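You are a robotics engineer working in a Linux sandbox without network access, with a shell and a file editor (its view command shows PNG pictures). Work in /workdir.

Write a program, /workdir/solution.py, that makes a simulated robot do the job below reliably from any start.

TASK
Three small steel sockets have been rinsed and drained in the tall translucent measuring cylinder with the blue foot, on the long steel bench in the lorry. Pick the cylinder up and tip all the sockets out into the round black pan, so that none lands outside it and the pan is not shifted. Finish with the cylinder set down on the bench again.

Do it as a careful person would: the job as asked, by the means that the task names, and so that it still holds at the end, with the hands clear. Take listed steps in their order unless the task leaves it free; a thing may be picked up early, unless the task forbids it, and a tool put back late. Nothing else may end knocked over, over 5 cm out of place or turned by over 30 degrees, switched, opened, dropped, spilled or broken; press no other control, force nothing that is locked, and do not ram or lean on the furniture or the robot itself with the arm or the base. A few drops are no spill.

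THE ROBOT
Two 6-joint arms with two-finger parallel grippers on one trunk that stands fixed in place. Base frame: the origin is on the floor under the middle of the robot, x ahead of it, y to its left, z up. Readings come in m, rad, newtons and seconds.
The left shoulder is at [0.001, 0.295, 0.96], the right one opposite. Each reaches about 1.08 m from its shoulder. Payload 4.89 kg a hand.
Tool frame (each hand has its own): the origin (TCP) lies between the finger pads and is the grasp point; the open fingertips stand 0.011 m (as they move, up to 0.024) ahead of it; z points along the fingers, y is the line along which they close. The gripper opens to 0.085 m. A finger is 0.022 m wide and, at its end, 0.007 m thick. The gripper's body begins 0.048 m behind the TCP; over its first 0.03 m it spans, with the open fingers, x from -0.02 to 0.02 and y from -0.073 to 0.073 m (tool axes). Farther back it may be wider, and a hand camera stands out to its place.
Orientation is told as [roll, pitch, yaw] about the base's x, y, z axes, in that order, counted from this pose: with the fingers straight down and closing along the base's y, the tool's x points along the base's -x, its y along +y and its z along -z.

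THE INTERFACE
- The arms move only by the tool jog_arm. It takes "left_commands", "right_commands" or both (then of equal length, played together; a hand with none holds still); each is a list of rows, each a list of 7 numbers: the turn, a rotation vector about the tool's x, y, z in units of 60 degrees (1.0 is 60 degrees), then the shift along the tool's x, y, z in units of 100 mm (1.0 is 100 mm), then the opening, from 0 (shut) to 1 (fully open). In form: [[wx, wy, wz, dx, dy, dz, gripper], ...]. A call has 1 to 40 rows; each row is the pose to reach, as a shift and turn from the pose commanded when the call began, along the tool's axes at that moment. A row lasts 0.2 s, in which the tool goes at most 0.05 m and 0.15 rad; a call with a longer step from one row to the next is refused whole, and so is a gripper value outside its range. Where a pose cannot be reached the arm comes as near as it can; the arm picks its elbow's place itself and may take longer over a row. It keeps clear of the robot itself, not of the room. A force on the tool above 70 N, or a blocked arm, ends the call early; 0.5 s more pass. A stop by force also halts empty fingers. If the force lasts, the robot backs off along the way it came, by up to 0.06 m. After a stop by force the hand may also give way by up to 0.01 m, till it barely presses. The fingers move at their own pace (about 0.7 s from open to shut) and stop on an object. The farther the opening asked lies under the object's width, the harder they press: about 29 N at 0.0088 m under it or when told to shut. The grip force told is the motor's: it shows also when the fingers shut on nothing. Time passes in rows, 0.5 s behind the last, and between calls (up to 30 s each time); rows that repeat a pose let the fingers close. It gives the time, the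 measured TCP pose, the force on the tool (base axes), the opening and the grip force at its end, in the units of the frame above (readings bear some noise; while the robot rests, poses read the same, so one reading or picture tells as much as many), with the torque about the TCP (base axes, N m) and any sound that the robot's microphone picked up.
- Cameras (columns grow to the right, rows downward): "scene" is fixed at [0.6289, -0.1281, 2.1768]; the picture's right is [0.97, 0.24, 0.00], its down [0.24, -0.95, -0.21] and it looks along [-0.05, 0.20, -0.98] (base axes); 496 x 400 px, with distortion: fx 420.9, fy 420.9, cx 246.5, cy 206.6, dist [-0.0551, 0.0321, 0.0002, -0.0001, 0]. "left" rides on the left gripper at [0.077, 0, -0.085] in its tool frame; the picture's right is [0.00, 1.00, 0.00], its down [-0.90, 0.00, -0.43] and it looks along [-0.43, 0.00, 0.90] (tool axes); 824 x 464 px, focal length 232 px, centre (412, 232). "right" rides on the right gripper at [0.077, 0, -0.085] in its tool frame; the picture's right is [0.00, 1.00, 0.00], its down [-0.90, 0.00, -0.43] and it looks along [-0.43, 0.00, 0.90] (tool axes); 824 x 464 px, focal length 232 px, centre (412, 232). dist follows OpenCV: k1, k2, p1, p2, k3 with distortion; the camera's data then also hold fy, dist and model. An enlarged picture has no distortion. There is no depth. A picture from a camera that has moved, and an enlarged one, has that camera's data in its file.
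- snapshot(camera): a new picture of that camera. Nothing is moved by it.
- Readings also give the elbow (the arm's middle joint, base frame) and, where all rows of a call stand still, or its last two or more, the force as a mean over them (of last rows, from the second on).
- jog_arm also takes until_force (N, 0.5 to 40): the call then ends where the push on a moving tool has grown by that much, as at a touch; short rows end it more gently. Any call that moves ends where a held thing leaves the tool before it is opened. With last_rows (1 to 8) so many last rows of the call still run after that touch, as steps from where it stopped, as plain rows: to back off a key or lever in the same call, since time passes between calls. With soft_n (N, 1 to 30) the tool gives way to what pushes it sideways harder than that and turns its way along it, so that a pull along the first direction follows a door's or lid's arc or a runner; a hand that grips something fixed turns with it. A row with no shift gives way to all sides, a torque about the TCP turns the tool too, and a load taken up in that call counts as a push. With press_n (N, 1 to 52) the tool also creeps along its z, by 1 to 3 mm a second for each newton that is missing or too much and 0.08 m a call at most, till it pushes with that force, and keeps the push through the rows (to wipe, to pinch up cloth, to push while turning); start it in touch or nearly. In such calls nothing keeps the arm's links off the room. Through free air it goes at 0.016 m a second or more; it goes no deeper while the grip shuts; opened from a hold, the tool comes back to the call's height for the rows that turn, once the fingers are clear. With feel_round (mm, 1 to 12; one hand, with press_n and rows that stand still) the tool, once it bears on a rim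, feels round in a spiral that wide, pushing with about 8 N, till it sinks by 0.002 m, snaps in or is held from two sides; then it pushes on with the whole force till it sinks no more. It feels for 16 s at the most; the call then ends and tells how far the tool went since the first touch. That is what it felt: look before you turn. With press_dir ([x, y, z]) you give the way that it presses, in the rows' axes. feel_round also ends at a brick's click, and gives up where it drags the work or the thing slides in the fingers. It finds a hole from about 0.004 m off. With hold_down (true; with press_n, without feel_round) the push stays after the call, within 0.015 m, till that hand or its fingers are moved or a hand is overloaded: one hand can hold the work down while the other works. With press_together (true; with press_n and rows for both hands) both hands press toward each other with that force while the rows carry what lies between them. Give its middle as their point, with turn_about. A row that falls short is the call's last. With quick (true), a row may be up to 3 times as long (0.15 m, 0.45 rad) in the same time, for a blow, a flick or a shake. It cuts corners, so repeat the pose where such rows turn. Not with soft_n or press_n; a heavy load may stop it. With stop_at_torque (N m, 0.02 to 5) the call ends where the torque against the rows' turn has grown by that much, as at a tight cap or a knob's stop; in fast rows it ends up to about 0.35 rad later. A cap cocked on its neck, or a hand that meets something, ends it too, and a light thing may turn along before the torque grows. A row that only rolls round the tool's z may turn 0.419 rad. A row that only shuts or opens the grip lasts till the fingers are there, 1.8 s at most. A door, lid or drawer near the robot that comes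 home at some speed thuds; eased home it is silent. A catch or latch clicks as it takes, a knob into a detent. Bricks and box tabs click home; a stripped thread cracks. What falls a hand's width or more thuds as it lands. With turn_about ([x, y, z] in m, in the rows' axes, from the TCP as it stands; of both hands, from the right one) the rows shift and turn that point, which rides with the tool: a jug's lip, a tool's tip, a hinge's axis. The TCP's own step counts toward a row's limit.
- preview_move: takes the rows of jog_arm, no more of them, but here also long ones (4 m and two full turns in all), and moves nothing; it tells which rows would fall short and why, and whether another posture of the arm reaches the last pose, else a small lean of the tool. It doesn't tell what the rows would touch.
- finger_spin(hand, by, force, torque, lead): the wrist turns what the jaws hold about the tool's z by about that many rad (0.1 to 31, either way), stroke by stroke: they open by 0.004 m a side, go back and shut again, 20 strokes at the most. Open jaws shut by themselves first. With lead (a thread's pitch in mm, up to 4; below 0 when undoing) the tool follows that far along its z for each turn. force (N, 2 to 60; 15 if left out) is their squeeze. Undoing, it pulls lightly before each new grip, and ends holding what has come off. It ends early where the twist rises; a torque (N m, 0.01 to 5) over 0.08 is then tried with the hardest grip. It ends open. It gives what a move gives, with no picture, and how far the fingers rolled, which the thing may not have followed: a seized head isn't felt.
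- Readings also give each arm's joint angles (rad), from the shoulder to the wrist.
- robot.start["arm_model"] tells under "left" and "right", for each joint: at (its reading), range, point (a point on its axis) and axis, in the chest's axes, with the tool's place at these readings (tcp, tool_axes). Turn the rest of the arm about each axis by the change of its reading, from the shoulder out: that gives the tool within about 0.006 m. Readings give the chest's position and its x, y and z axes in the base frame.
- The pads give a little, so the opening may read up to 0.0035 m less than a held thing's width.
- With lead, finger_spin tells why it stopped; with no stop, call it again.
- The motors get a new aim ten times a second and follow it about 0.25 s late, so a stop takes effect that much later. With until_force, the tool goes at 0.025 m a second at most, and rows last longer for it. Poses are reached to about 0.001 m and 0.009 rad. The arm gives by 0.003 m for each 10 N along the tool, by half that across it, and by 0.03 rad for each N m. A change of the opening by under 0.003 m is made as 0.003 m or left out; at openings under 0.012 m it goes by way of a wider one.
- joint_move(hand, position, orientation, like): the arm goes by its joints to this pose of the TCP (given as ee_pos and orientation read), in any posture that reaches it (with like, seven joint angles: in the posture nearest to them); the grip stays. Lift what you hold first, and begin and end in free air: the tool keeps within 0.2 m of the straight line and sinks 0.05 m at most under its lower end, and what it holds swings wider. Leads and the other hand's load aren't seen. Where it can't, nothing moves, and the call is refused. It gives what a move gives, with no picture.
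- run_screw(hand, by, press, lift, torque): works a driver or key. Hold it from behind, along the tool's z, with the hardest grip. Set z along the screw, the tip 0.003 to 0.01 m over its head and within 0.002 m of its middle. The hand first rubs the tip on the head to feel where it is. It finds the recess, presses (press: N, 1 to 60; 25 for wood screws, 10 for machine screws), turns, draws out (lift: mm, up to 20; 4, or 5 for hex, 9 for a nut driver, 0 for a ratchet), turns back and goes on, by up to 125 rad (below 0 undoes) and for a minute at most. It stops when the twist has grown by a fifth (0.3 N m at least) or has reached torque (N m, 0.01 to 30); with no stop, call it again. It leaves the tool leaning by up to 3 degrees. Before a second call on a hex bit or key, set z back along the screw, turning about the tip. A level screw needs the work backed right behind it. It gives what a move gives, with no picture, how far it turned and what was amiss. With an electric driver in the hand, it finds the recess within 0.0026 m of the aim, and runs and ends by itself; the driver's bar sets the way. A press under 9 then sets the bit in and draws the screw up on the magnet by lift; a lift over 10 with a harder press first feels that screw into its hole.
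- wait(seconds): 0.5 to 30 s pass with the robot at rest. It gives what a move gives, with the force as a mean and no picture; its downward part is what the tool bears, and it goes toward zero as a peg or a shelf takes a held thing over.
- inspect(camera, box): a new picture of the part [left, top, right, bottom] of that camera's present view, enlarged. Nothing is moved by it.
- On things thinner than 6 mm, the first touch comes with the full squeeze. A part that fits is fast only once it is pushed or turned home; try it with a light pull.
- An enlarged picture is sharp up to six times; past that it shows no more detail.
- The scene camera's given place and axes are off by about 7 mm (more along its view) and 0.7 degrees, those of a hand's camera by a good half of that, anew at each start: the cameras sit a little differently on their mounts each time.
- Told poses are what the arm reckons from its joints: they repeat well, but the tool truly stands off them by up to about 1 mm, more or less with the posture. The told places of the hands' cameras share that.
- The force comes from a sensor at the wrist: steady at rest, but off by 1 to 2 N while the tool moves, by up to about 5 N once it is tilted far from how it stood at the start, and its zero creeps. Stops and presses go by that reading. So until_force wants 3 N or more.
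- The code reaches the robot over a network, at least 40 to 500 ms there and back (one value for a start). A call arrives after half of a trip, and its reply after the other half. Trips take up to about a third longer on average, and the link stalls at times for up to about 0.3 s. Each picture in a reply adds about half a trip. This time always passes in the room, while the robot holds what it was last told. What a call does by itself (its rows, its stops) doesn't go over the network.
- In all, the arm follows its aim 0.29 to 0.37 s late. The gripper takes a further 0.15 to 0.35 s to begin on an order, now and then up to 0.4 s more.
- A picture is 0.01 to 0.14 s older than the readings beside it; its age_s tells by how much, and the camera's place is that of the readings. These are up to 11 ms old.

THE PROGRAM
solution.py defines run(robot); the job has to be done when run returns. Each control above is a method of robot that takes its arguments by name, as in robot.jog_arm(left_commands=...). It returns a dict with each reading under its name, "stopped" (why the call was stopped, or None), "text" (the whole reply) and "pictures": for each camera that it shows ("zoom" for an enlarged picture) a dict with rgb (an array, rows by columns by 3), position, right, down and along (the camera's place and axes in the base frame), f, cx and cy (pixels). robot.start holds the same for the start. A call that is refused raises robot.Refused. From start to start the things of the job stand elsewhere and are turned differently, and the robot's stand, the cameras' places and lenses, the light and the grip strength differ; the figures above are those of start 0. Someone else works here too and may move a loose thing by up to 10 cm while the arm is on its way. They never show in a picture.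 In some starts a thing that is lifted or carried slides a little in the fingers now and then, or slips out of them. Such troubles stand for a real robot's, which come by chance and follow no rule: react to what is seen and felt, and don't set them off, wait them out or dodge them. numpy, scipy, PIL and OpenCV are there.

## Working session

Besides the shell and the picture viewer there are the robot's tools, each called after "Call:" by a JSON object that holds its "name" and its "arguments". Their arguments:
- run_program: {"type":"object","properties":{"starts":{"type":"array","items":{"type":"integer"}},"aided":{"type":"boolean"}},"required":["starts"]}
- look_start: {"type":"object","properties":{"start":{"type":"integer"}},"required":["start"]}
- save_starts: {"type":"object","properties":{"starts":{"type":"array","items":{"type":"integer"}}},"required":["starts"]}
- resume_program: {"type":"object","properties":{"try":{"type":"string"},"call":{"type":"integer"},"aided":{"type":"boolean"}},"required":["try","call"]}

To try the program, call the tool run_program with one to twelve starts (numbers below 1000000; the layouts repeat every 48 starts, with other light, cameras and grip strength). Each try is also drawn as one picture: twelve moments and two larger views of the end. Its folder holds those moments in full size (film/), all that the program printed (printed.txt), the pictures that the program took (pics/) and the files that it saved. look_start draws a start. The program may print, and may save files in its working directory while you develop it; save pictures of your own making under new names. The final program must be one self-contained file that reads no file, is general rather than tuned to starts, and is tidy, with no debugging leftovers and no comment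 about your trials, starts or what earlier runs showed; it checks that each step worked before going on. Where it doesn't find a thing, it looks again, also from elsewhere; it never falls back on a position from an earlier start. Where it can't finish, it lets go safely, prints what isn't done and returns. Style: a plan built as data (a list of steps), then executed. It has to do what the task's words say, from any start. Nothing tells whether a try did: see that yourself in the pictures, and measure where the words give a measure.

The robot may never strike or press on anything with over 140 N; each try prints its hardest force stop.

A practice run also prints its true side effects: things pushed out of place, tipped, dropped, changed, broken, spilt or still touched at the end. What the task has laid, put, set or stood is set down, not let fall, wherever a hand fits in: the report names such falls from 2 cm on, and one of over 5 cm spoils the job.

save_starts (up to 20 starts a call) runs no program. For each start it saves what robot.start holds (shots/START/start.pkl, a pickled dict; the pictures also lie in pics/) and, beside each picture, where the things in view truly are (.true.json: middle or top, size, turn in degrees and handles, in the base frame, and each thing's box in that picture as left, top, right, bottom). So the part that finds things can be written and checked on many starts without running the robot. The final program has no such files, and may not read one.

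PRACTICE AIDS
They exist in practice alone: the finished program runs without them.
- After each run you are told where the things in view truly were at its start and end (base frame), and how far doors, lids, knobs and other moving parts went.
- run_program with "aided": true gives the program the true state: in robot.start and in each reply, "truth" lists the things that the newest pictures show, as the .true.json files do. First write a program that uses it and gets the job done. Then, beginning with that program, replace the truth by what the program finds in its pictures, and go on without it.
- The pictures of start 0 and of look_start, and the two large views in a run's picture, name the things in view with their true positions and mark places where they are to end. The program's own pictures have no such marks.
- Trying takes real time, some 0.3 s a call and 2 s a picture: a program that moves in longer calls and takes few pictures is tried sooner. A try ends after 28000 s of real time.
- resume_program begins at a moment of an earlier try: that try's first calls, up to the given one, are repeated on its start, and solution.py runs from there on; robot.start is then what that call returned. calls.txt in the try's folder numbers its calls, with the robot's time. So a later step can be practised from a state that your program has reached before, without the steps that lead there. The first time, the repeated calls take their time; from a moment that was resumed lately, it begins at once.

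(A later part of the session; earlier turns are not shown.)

Call:
{"name": "run_program", "arguments": {"starts": [348,349,350,351,352,353,354,355,356,357,358,359]}}

```text
start 348: the program ran to its end; ended at 129 s after 66 calls; force stops 0; side effects: none; picture: runs/020_start348/film.png
truly, at the start (base frame, m): measuring cylinder middle [0.956, -0.201, 1.131], turned 180.0 degrees; drain pan middle [0.986, 0.329, 1.086], turned 164.0 degrees; 6 mm socket middle [0.965, -0.212, 1.069], turned 180.0 degrees; 7 mm socket middle [0.965, -0.19, 1.069], turned 180.0 degrees; 10 mm socket middle [0.943, -0.201, 1.069], turned 180.0 degrees
truly, at the end (base frame, m): measuring cylinder middle [0.867, 0.057, 1.131], turned -164.0 degrees; drain pan middle [0.986, 0.329, 1.086], turned 164.0 degrees; 6 mm socket middle [1.01, 0.413, 1.062], turned 19.0 degrees; 7 mm socket middle [0.996, 0.407, 1.062], turned -79.0 degrees; 10 mm socket middle [0.976, 0.414, 1.064], turned -163.0 degrees
Done: the sockets lie in the pan and the cylinder stands on the bench.

start 349: the program ran to its end; ended at 85 s after 42 calls; force stops 0; side effects: none; picture: runs/020_start349/film.png
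truly, at the start (base frame, m): measuring cylinder middle [0.8, -0.235, 1.131], turned 180.0 degrees; drain pan middle [0.917, -0.007, 1.086], turned -49.0 degrees; 7 mm socket middle [0.809, -0.224, 1.069], turned 180.0 degrees; 10 mm socket middle [0.787, -0.235, 1.069], turned 180.0 degrees
truly, at the end (base frame, m): measuring cylinder middle [0.795, -0.236, 1.131], turned -176.0 degrees; drain pan middle [0.917, -0.007, 1.086], turned -49.0 degrees; 6 mm socket middle [0.915, 0.034, 1.062], turned -50.0 degrees; 7 mm socket middle [0.903, 0.078, 1.062], turned 160.0 degrees; 10 mm socket middle [0.873, 0.075, 1.064], turned -61.0 degrees
Done: the sockets lie in the pan and the cylinder stands on the bench.

start 350: the program ran to its end; ended at 130 s after 55 calls; force stops 0; side effects: none; picture: runs/020_start350/film.png
truly, at the start (base frame, m): measuring cylinder middle [0.976, -0.201, 1.131], turned 180.0 degrees; drain pan middle [0.828, 0.22, 1.086], turned 63.0 degrees; 7 mm socket middle [0.985, -0.19, 1.069], turned 180.0 degrees; 10 mm socket middle [0.963, -0.201, 1.069], turned 180.0 degrees
truly, at the end (base frame, m): measuring cylinder middle [0.97, -0.203, 1.131], turned -174.0 degrees; drain pan middle [0.825, 0.222, 1.086], turned 63.0 degrees; 6 mm socket middle [0.778, 0.302, 1.061], turned -48.0 degrees; 7 mm socket middle [0.913, 0.221, 1.062], turned -87.0 degrees; 10 mm socket middle [0.761, 0.236, 1.064], turned -108.0 degrees
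Done: the sockets lie in the pan and the cylinder stands on the bench.

start 351: the program ran to its end; ended at 95 s after 42 calls; force stops 0; side effects: none; picture: runs/020_start351/film.png
truly, at the start (base frame, m): measuring cylinder middle [0.706, -0.251, 1.131], turned 180.0 degrees; drain pan middle [0.943, 0.067, 1.086], turned -44.0 degrees; 6 mm socket middle [0.715, -0.262, 1.069], turned 180.0 degrees; 7 mm socket middle [0.715, -0.24, 1.069], turned 180.0 degrees; 10 mm socket middle [0.693, -0.251, 1.069], turned 180.0 degrees
truly, at the end (base frame, m): measuring cylinder middle [0.702, -0.25, 1.131], turned -179.0 degrees; drain pan middle [0.943, 0.067, 1.086], turned -44.0 degrees; 6 mm socket middle [0.994, 0.141, 1.061], turned -102.0 degrees; 7 mm socket middle [0.897, 0.127, 1.062], turned 60.0 degrees; 10 mm socket middle [0.975, 0.095, 1.064], turned 142.0 degrees
Done: the sockets lie in the pan and the cylinder stands on the bench.

start 352: the program ran to its end; ended at 88 s after 42 calls; force stops 0; side effects: none; picture: runs/020_start352/film.png
truly, at the start (base frame, m): measuring cylinder middle [0.75, -0.331, 1.131], turned -180.0 degrees; drain pan middle [0.727, 0.113, 1.086], turned -36.0 degrees; 6 mm socket middle [0.759, -0.342, 1.069], turned 180.0 degrees; 10 mm socket middle [0.737, -0.331, 1.069], turned -180.0 degrees
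truly, at the end (base frame, m): measuring cylinder middle [0.731, -0.331, 1.131], turned 180.0 degrees; drain pan middle [0.727, 0.115, 1.086], turned -36.0 degrees; 6 mm socket middle [0.725, 0.207, 1.069], turned -149.0 degrees; 7 mm socket middle [0.719, 0.161, 1.062], turned -147.0 degrees; 10 mm socket middle [0.721, 0.19, 1.064], turned 51.0 degrees
Done: the sockets lie in the pan and the cylinder stands on the bench.

start 353: the program ran to its end; ended at 92 s after 42 calls; force stops 0; side effects: none; picture: runs/020_start353/film.png
truly, at the start (base frame, m): measuring cylinder middle [0.853, -0.201, 1.131], turned 180.0 degrees; drain pan middle [0.762, 0.257, 1.086], turned -127.0 degrees; 6 mm socket middle [0.862, -0.212, 1.069], turned 180.0 degrees; 7 mm socket middle [0.862, -0.19, 1.069], turned 180.0 degrees; 10 mm socket middle [0.84, -0.201, 1.069], turned 180.0 degrees
truly, at the end (base frame, m): measuring cylinder middle [0.849, -0.201, 1.131], turned -180.0 degrees; drain pan middle [0.761, 0.257, 1.086], turned -127.0 degrees; 6 mm socket middle [0.779, 0.344, 1.062], turned -127.0 degrees; 7 mm socket middle [0.728, 0.294, 1.062], turned -145.0 degrees; 10 mm socket middle [0.708, 0.318, 1.064], turned 120.0 degrees
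Done: the sockets lie in the pan and the cylinder stands on the bench.

start 354: the program ran to its end; ended at 79 s after 42 calls; force stops 0; side effects: none; picture: runs/020_start354/film.png
truly, at the start (base frame, m): measuring cylinder middle [0.75, -0.275, 1.131], turned 180.0 degrees; drain pan middle [0.889, 0.044, 1.086], turned 10.0 degrees; 6 mm socket middle [0.759, -0.286, 1.069], turned 180.0 degrees; 7 mm socket middle [0.759, -0.264, 1.069], turned 180.0 degrees; 10 mm socket middle [0.737, -0.275, 1.069], turned 180.0 degrees
truly, at the end (base frame, m): measuring cylinder middle [0.746, -0.276, 1.131], turned 179.0 degrees; drain pan middle [0.888, 0.047, 1.086], turned 10.0 degrees; 6 mm socket middle [0.92, 0.134, 1.061], turned -133.0 degrees; 7 mm socket middle [0.833, 0.112, 1.062], turned -92.0 degrees; 10 mm socket middle [0.855, 0.131, 1.064], turned -177.0 degrees
Done: the sockets lie in the pan and the cylinder stands on the bench.

start 355: the program ran to its end; ended at 82 s after 42 calls; force stops 0; side effects: none; picture: runs/020_start355/film.png
truly, at the start (base frame, m): measuring cylinder middle [0.852, -0.151, 1.131], turned 180.0 degrees; drain pan middle [0.846, 0.183, 1.086], turned -106.0 degrees; 6 mm socket middle [0.861, -0.162, 1.069], turned 180.0 degrees; 10 mm socket middle [0.839, -0.151, 1.069], turned 180.0 degrees
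truly, at the end (base frame, m): measuring cylinder middle [0.849, -0.152, 1.131], turned -179.0 degrees; drain pan middle [0.846, 0.183, 1.086], turned -106.0 degrees; 6 mm socket middle [0.912, 0.217, 1.062], turned 147.0 degrees; 7 mm socket middle [0.8, 0.247, 1.062], turned 127.0 degrees; 10 mm socket middle [0.768, 0.217, 1.069], turned -95.0 degrees
Done: the sockets lie in the pan and the cylinder stands on the bench.

start 356: the program ran to its end; ended at 79 s after 42 calls; force stops 0; side effects: none; picture: runs/020_start356/film.png
truly, at the start (base frame, m): measuring cylinder middle [0.8, 0.004, 1.131], turned 180.0 degrees; drain pan middle [0.824, 0.475, 1.086], turned 114.0 degrees; 6 mm socket middle [0.809, -0.007, 1.069], turned 180.0 degrees; 7 mm socket middle [0.809, 0.015, 1.069], turned 180.0 degrees; 10 mm socket middle [0.787, 0.004, 1.069], turned 180.0 degrees
truly, at the end (base frame, m): measuring cylinder middle [0.805, 0.004, 1.131], turned -177.0 degrees; drain pan middle [0.824, 0.476, 1.086], turned 114.0 degrees; 6 mm socket middle [0.849, 0.558, 1.061], turned 8.0 degrees; 7 mm socket middle [0.822, 0.566, 1.062], turned -34.0 degrees; 10 mm socket middle [0.794, 0.556, 1.069], turned -21.0 degrees
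truly, parts that move: vice jaw slides from 0 (shut) to 90 (open) mm: 0 at the start, 0 to 0 on the way, 0 at the end
Done: the sockets lie in the pan and the cylinder stands on the bench.

start 357: the program ran to its end; ended at 99 s after 42 calls; force stops 0; side effects: none; picture: runs/020_start357/film.png
truly, at the start (base frame, m): measuring cylinder middle [0.865, -0.151, 1.131], turned 180.0 degrees; drain pan middle [1.006, 0.109, 1.086], turned -24.0 degrees; 6 mm socket middle [0.874, -0.162, 1.069], turned 180.0 degrees; 7 mm socket middle [0.874, -0.14, 1.069], turned 180.0 degrees; 10 mm socket middle [0.852, -0.151, 1.069], turned 180.0 degrees
truly, at the end (base frame, m): measuring cylinder middle [0.861, -0.149, 1.131], turned -180.0 degrees; drain pan middle [1.006, 0.11, 1.086], turned -24.0 degrees; 6 mm socket middle [1.062, 0.187, 1.061], turned -131.0 degrees; 7 mm socket middle [1.049, 0.18, 1.062], turned 43.0 degrees; 10 mm socket middle [0.986, 0.189, 1.064], turned -44.0 degrees
Done: the sockets lie in the pan and the cylinder stands on the bench.

start 358: the program ran to its end; ended at 167 s after 92 calls; force stops 0; side effects: none; picture: runs/020_start358/film.png
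truly, at the start (base frame, m): measuring cylinder middle [0.8, -0.159, 1.131], turned 180.0 degrees; drain pan middle [0.967, 0.306, 1.086], turned -128.0 degrees; 6 mm socket middle [0.809, -0.17, 1.069], turned 180.0 degrees; 7 mm socket middle [0.809, -0.148, 1.069], turned 180.0 degrees; 10 mm socket middle [0.787, -0.159, 1.069], turned 180.0 degrees
truly, at the end (base frame, m): measuring cylinder middle [0.932, 0.084, 1.131], turned -163.0 degrees; drain pan middle [0.967, 0.306, 1.086], turned -128.0 degrees; 6 mm socket middle [1.032, 0.372, 1.062], turned -130.0 degrees; 7 mm socket middle [0.994, 0.389, 1.062], turned 170.0 degrees; 10 mm socket middle [0.975, 0.37, 1.064], turned 174.0 degrees
Looking again, because the cylinder has slid down in the fingers.
Looking again, because the cylinder has slid down in the fingers.
Done: the sockets lie in the pan and the cylinder stands on the bench.

start 359: the program ran to its end; ended at 93 s after 42 calls; force stops 0; side effects: none; picture: runs/020_start359/film.png
truly, at the start (base frame, m): measuring cylinder middle [0.706, -0.151, 1.131], turned 180.0 degrees; drain pan middle [0.867, 0.072, 1.086], turned -73.0 degrees; 6 mm socket middle [0.715, -0.162, 1.069], turned 180.0 degrees; 7 mm socket middle [0.715, -0.14, 1.069], turned 180.0 degrees; 10 mm socket middle [0.693, -0.151, 1.069], turned 180.0 degrees
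truly, at the end (base frame, m): measuring cylinder middle [0.704, -0.154, 1.131], turned 179.0 degrees; drain pan middle [0.867, 0.072, 1.086], turned -73.0 degrees; 6 mm socket middle [0.824, 0.149, 1.062], turned 24.0 degrees; 7 mm socket middle [0.853, 0.118, 1.062], turned -119.0 degrees; 10 mm socket middle [0.781, 0.083, 1.064], turned 51.0 degrees
Done: the sockets lie in the pan and the cylinder stands on the bench.
```

Call:
{"name": "run_program", "arguments": {"starts": [360,361,362,363,364,365,366,367,368,369,370,371]}}

```text
start 360: the program ran to its end; ended at 81 s after 42 calls; force stops 0; side effects: none; picture: runs/021_start360/film.png
truly, at the start (base frame, m): measuring cylinder middle [0.683, -0.201, 1.131], turned 180.0 degrees; drain pan middle [0.88, 0.107, 1.086], turned 99.0 degrees; 7 mm socket middle [0.692, -0.19, 1.069], turned 180.0 degrees; 10 mm socket middle [0.67, -0.201, 1.069], turned 180.0 degrees
truly, at the end (base frame, m): measuring cylinder middle [0.674, -0.202, 1.131], turned -175.0 degrees; drain pan middle [0.879, 0.107, 1.086], turned 99.0 degrees; 6 mm socket middle [0.885, 0.184, 1.061], turned 167.0 degrees; 7 mm socket middle [0.839, 0.179, 1.062], turned 21.0 degrees; 10 mm socket middle [0.804, 0.152, 1.069], turned 142.0 degrees
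Done: the sockets lie in the pan and the cylinder stands on the bench.

start 361: the program ran to its end; ended at 91 s after 42 calls; force stops 0; side effects: none; picture: runs/021_start361/film.png
truly, at the start (base frame, m): measuring cylinder middle [0.8, -0.09, 1.131], turned 180.0 degrees; drain pan middle [0.936, 0.425, 1.086], turned 15.0 degrees; 10 mm socket middle [0.787, -0.09, 1.069], turned 180.0 degrees
truly, at the end (base frame, m): measuring cylinder middle [0.798, -0.09, 1.131], turned 180.0 degrees; drain pan middle [0.936, 0.426, 1.086], turned 15.0 degrees; 6 mm socket middle [0.965, 0.487, 1.061], turned 68.0 degrees; 7 mm socket middle [0.95, 0.514, 1.062], turned 116.0 degrees; 10 mm socket middle [0.926, 0.507, 1.069], turned 162.0 degrees; vice handle middle [0.595, 0.7, 1.084], turned to 0.0 degrees (shut 0.0, open 5400.0); vice jaw middle [0.76, 0.7, 1.132], slid to 0.0 (shut 0.0, open 0.09)
truly, parts that move: vice handle turns from 0 (shut) to 5400 (open) degrees: 0 at the start, 0 to 0 on the way, 0 at the end; vice jaw slides from 0 (shut) to 90 (open) mm: 0 at the start, 0 to 0 on the way, 0 at the end
Done: the sockets lie in the pan and the cylinder stands on the bench.

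start 362: the program ran to its end; ended at 127 s after 66 calls; force stops 0; side effects: none; picture: runs/021_start362/film.png
truly, at the start (base frame, m): measuring cylinder middle [0.864, -0.201, 1.131], turned 180.0 degrees; drain pan middle [1.024, 0.253, 1.086], turned 94.0 degrees; 6 mm socket middle [0.873, -0.212, 1.069], turned 180.0 degrees; 7 mm socket middle [0.873, -0.19, 1.069], turned 180.0 degrees; 10 mm socket middle [0.851, -0.201, 1.069], turned 180.0 degrees
truly, at the end (base frame, m): measuring cylinder middle [0.897, 0.005, 1.131], turned -172.0 degrees; drain pan middle [1.023, 0.254, 1.086], turned 95.0 degrees; 6 mm socket middle [1.027, 0.33, 1.061], turned -114.0 degrees; 7 mm socket middle [1.005, 0.327, 1.069], turned -179.0 degrees; 10 mm socket middle [0.972, 0.316, 1.069], turned -128.0 degrees
Done: the sockets lie in the pan and the cylinder stands on the bench.

start 363: the program ran to its end; ended at 128 s after 68 calls; force stops 0; side effects: none; picture: runs/021_start363/film.png
truly, at the start (base frame, m): measuring cylinder middle [0.8, -0.144, 1.131], turned 180.0 degrees; drain pan middle [0.761, 0.282, 1.086], turned -149.0 degrees; 6 mm socket middle [0.809, -0.155, 1.069], turned 180.0 degrees; 7 mm socket middle [0.809, -0.133, 1.069], turned 180.0 degrees; 10 mm socket middle [0.787, -0.144, 1.069], turned 180.0 degrees
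truly, at the end (base frame, m): measuring cylinder middle [0.721, 0.064, 1.131], turned -176.0 degrees; drain pan middle [0.761, 0.282, 1.086], turned -149.0 degrees; 6 mm socket middle [0.772, 0.354, 1.062], turned 32.0 degrees; 7 mm socket middle [0.798, 0.341, 1.062], turned 130.0 degrees; 10 mm socket middle [0.789, 0.363, 1.069], turned 168.0 degrees; vice handle middle [0.595, 0.7, 1.084], turned to 0.0 degrees (shut 0.0, open 5400.0); vice jaw middle [0.76, 0.7, 1.132], slid to 0.0 (shut 0.0, open 0.09)
truly, parts that move: vice handle turns from 0 (shut) to 5400 (open) degrees: 0 at the start, 0 to 0 on the way, 0 at the end; vice jaw slides from 0 (shut) to 90 (open) mm: 0 at the start, 0 to 0 on the way, 0 at the end
Looking again, because the cylinder has slid down in the fingers.
Done: the sockets lie in the pan and the cylinder stands on the bench.

start 364: the program ran to its end; ended at 84 s after 42 calls; force stops 0; side effects: none; picture: runs/021_start364/film.png
truly, at the start (base frame, m): measuring cylinder middle [0.844, -0.151, 1.131], turned 180.0 degrees; drain pan middle [0.739, 0.231, 1.086], turned 36.0 degrees; 6 mm socket middle [0.853, -0.162, 1.069], turned 180.0 degrees; 7 mm socket middle [0.853, -0.14, 1.069], turned 180.0 degrees; 10 mm socket middle [0.831, -0.151, 1.069], turned 180.0 degrees
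truly, at the end (base frame, m): measuring cylinder middle [0.834, -0.152, 1.131], turned -168.0 degrees; drain pan middle [0.739, 0.231, 1.086], turned 36.0 degrees; 6 mm socket middle [0.704, 0.313, 1.061], turned -11.0 degrees; 7 mm socket middle [0.729, 0.319, 1.062], turned -157.0 degrees; 10 mm socket middle [0.766, 0.276, 1.064], turned 139.0 degrees
Done: the sockets lie in the pan and the cylinder stands on the bench.

start 365: the program ran to its end; ended at 91 s after 46 calls; force stops 0; side effects: none; picture: runs/021_start365/film.png
truly, at the start (base frame, m): measuring cylinder middle [0.8, -0.203, 1.131], turned 180.0 degrees; drain pan middle [0.979, 0.165, 1.086], turned -179.0 degrees; 6 mm socket middle [0.809, -0.214, 1.069], turned 180.0 degrees; 7 mm socket middle [0.809, -0.192, 1.069], turned 180.0 degrees; 10 mm socket middle [0.787, -0.203, 1.069], turned 180.0 degrees
truly, at the end (base frame, m): measuring cylinder middle [0.797, -0.202, 1.131], turned 179.0 degrees; drain pan middle [0.979, 0.166, 1.086], turned -179.0 degrees; 6 mm socket middle [0.988, 0.213, 1.062], turned -81.0 degrees; 7 mm socket middle [0.97, 0.236, 1.062], turned 99.0 degrees; 10 mm socket middle [0.961, 0.257, 1.069], turned 159.0 degrees; vice handle middle [0.595, 0.7, 1.084], turned to 0.0 degrees (shut 0.0, open 5400.0); vice jaw middle [0.76, 0.7, 1.132], slid to 0.0 (shut 0.0, open 0.09)
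truly, parts that move: vice handle turns from 0 (shut) to 5400 (open) degrees: 0 at the start, 0 to 0 on the way, 0 at the end; vice jaw slides from 0 (shut) to 90 (open) mm: 0 at the start, 0 to 0 on the way, 0 at the end
Done: the sockets lie in the pan and the cylinder stands on the bench.

start 366: the program ran to its end; ended at 174 s after 90 calls; force stops 0; side effects: none; picture: runs/021_start366/film.png
truly, at the start (base frame, m): measuring cylinder middle [0.975, -0.201, 1.131], turned 180.0 degrees; drain pan middle [0.844, 0.3, 1.086], turned 17.0 degrees; 6 mm socket middle [0.984, -0.212, 1.069], turned 180.0 degrees; 10 mm socket middle [0.962, -0.201, 1.069], turned 180.0 degrees
truly, at the end (base frame, m): measuring cylinder middle [0.883, -0.034, 1.131], turned -170.0 degrees; drain pan middle [0.844, 0.3, 1.086], turned 17.0 degrees; 6 mm socket middle [0.875, 0.341, 1.062], turned 62.0 degrees; 7 mm socket middle [0.849, 0.39, 1.062], turned -129.0 degrees; 10 mm socket middle [0.843, 0.373, 1.069], turned 161.0 degrees
Looking again, because the cylinder has slid down in the fingers.
Done: the sockets lie in the pan and the cylinder stands on the bench.

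start 367: the program ran to its end; ended at 85 s after 42 calls; force stops 0; side effects: none; picture: runs/021_start367/film.png
truly, at the start (base frame, m): measuring cylinder middle [0.8, -0.399, 1.131], turned 180.0 degrees; drain pan middle [0.929, 0.058, 1.086], turned -164.0 degrees; 6 mm socket middle [0.809, -0.41, 1.069], turned 180.0 degrees; 10 mm socket middle [0.787, -0.399, 1.069], turned 180.0 degrees
truly, at the end (base frame, m): measuring cylinder middle [0.796, -0.397, 1.131], turned -179.0 degrees; drain pan middle [0.929, 0.058, 1.086], turned -164.0 degrees; 6 mm socket middle [0.949, 0.094, 1.062], turned 152.0 degrees; 7 mm socket middle [0.875, 0.116, 1.062], turned 104.0 degrees; 10 mm socket middle [0.92, 0.125, 1.064], turned 127.0 degrees
Done: the sockets lie in the pan and the cylinder stands on the bench.

start 368: the program ran to its end; ended at 95 s after 42 calls; force stops 0; side effects: none; picture: runs/021_start368/film.png
truly, at the start (base frame, m): measuring cylinder middle [0.864, -0.251, 1.131], turned 180.0 degrees; drain pan middle [0.816, 0.259, 1.086], turned 61.0 degrees; 10 mm socket middle [0.851, -0.251, 1.069], turned 180.0 degrees
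truly, at the end (base frame, m): measuring cylinder middle [0.86, -0.252, 1.131], turned 179.0 degrees; drain pan middle [0.814, 0.26, 1.086], turned 61.0 degrees; 6 mm socket middle [0.794, 0.315, 1.061], turned 125.0 degrees; 7 mm socket middle [0.768, 0.314, 1.062], turned -172.0 degrees; 10 mm socket middle [0.803, 0.34, 1.064], turned 86.0 degrees
Done: the sockets lie in the pan and the cylinder stands on the bench.

start 369: the program ran to its end; ended at 92 s after 42 calls; force stops 0; side effects: none; picture: runs/021_start369/film.png
truly, at the start (base frame, m): measuring cylinder middle [0.75, -0.362, 1.131], turned 180.0 degrees; drain pan middle [0.762, -0.009, 1.086], turned 94.0 degrees; 6 mm socket middle [0.759, -0.373, 1.069], turned 180.0 degrees; 7 mm socket middle [0.759, -0.351, 1.069], turned 180.0 degrees; 10 mm socket middle [0.737, -0.362, 1.069], turned 180.0 degrees
truly, at the end (base frame, m): measuring cylinder middle [0.747, -0.361, 1.131], turned -172.0 degrees; drain pan middle [0.761, -0.007, 1.086], turned 95.0 degrees; 6 mm socket middle [0.727, 0.004, 1.062], turned 82.0 degrees; 7 mm socket middle [0.724, 0.029, 1.062], turned 117.0 degrees; 10 mm socket middle [0.759, 0.056, 1.064], turned 40.0 degrees; vice handle middle [0.545, 0.7, 1.084], turned to 0.0 degrees (shut 0.0, open 5400.0)
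truly, parts that move: vice handle turns from 0 (shut) to 5400 (open) degrees: 0 at the start, 0 to 0 on the way, 0 at the end
Done: the sockets lie in the pan and the cylinder stands on the bench.

start 370: the program ran to its end; ended at 88 s after 42 calls; force stops 0; side effects: none; picture: runs/021_start370/film.png
truly, at the start (base frame, m): measuring cylinder middle [0.641, -0.201, 1.131], turned 180.0 degrees; drain pan middle [0.876, 0.128, 1.086], turned 30.0 degrees; 6 mm socket middle [0.65, -0.212, 1.069], turned 180.0 degrees; 10 mm socket middle [0.628, -0.201, 1.069], turned 180.0 degrees
truly, at the end (base frame, m): measuring cylinder middle [0.638, -0.198, 1.131], turned 180.0 degrees; drain pan middle [0.876, 0.128, 1.086], turned 30.0 degrees; 6 mm socket middle [0.928, 0.205, 1.061], turned 30.0 degrees; 7 mm socket middle [0.917, 0.189, 1.062], turned 30.0 degrees; 10 mm socket middle [0.888, 0.221, 1.069], turned 108.0 degrees; vice jaw middle [0.56, 0.75, 1.132], slid to 0.0 (shut 0.0, open 0.09)
truly, parts that move: vice jaw slides from 0 (shut) to 90 (open) mm: 0 at the start, 0 to 0 on the way, 0 at the end
Done: the sockets lie in the pan and the cylinder stands on the bench.

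start 371: the program ran to its end; ended at 119 s after 65 calls; force stops 0; side effects: none; picture: runs/021_start371/film.png
truly, at the start (base frame, m): measuring cylinder middle [0.75, -0.141, 1.131], turned 180.0 degrees; drain pan middle [0.922, 0.297, 1.086], turned 109.0 degrees; 6 mm socket middle [0.759, -0.152, 1.069], turned 180.0 degrees; 7 mm socket middle [0.759, -0.13, 1.069], turned 180.0 degrees; 10 mm socket middle [0.737, -0.141, 1.069], turned 180.0 degrees
truly, at the end (base frame, m): measuring cylinder middle [0.747, -0.141, 1.131], turned 174.0 degrees; drain pan middle [0.922, 0.301, 1.086], turned 109.0 degrees; 6 mm socket middle [0.946, 0.389, 1.069], turned -70.0 degrees; 7 mm socket middle [0.924, 0.377, 1.062], turned -170.0 degrees; 10 mm socket middle [0.904, 0.271, 1.064], turned 110.0 degrees; vice jaw middle [0.71, 0.7, 1.132], slid to 0.0 (shut 0.0, open 0.09); vice handle middle [0.545, 0.7, 1.084], turned to 0.0 degrees (shut 0.0, open 5400.0)
truly, parts that move: vice handle turns from 0 (shut) to 5400 (open) degrees: 0 at the start, 0 to 0 on the way, 0 at the end; vice jaw slides from 0 (shut) to 90 (open) mm: 0 at the start, 0 to 0 on the way, 0 at the end
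Looking again, because the cylinder has slid down in the fingers.
Done: the sockets lie in the pan and the cylinder stands on the bench.
```

```bash
cd /workdir && grep -l "slid" runs/01[89]_*/printed.txt runs/02[01]_*/printed.txt | wc -l; cat runs/01[89]_*/printed.txt runs/02[01]_*/printed.txt | sort | uniq -c; cat src/a_geom.py src/b_plan.py src/c_vis.py src/d_job.py | cmp - solution.py && echo clean build
```

```text
10
     48 Done: the sockets lie in the pan and the cylinder stands on the bench.
     11 Looking again, because the cylinder has slid down in the fingers.
clean build
```

View /workdir/runs/021_start371/film.png

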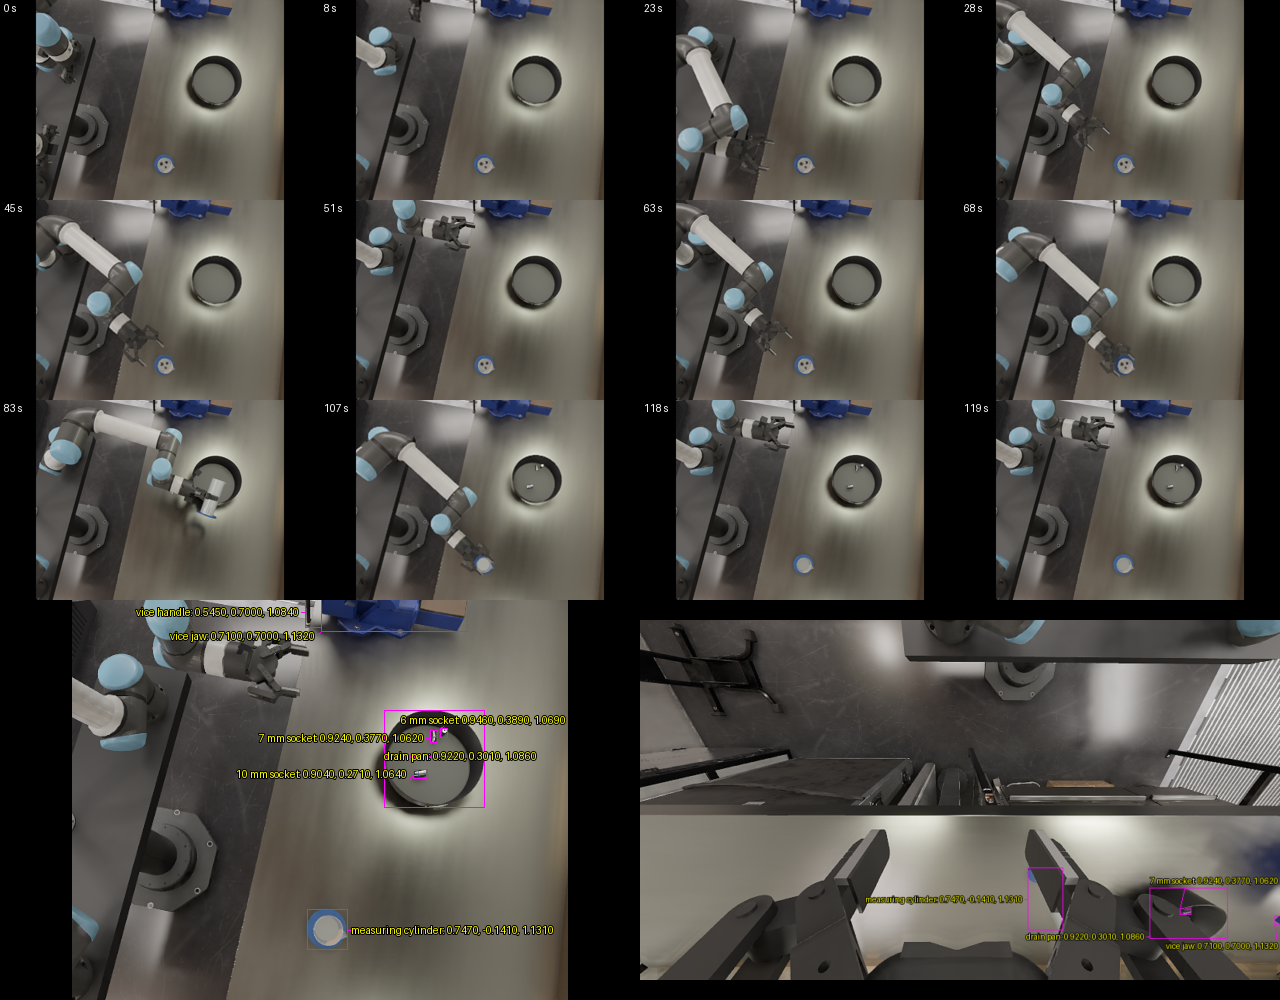

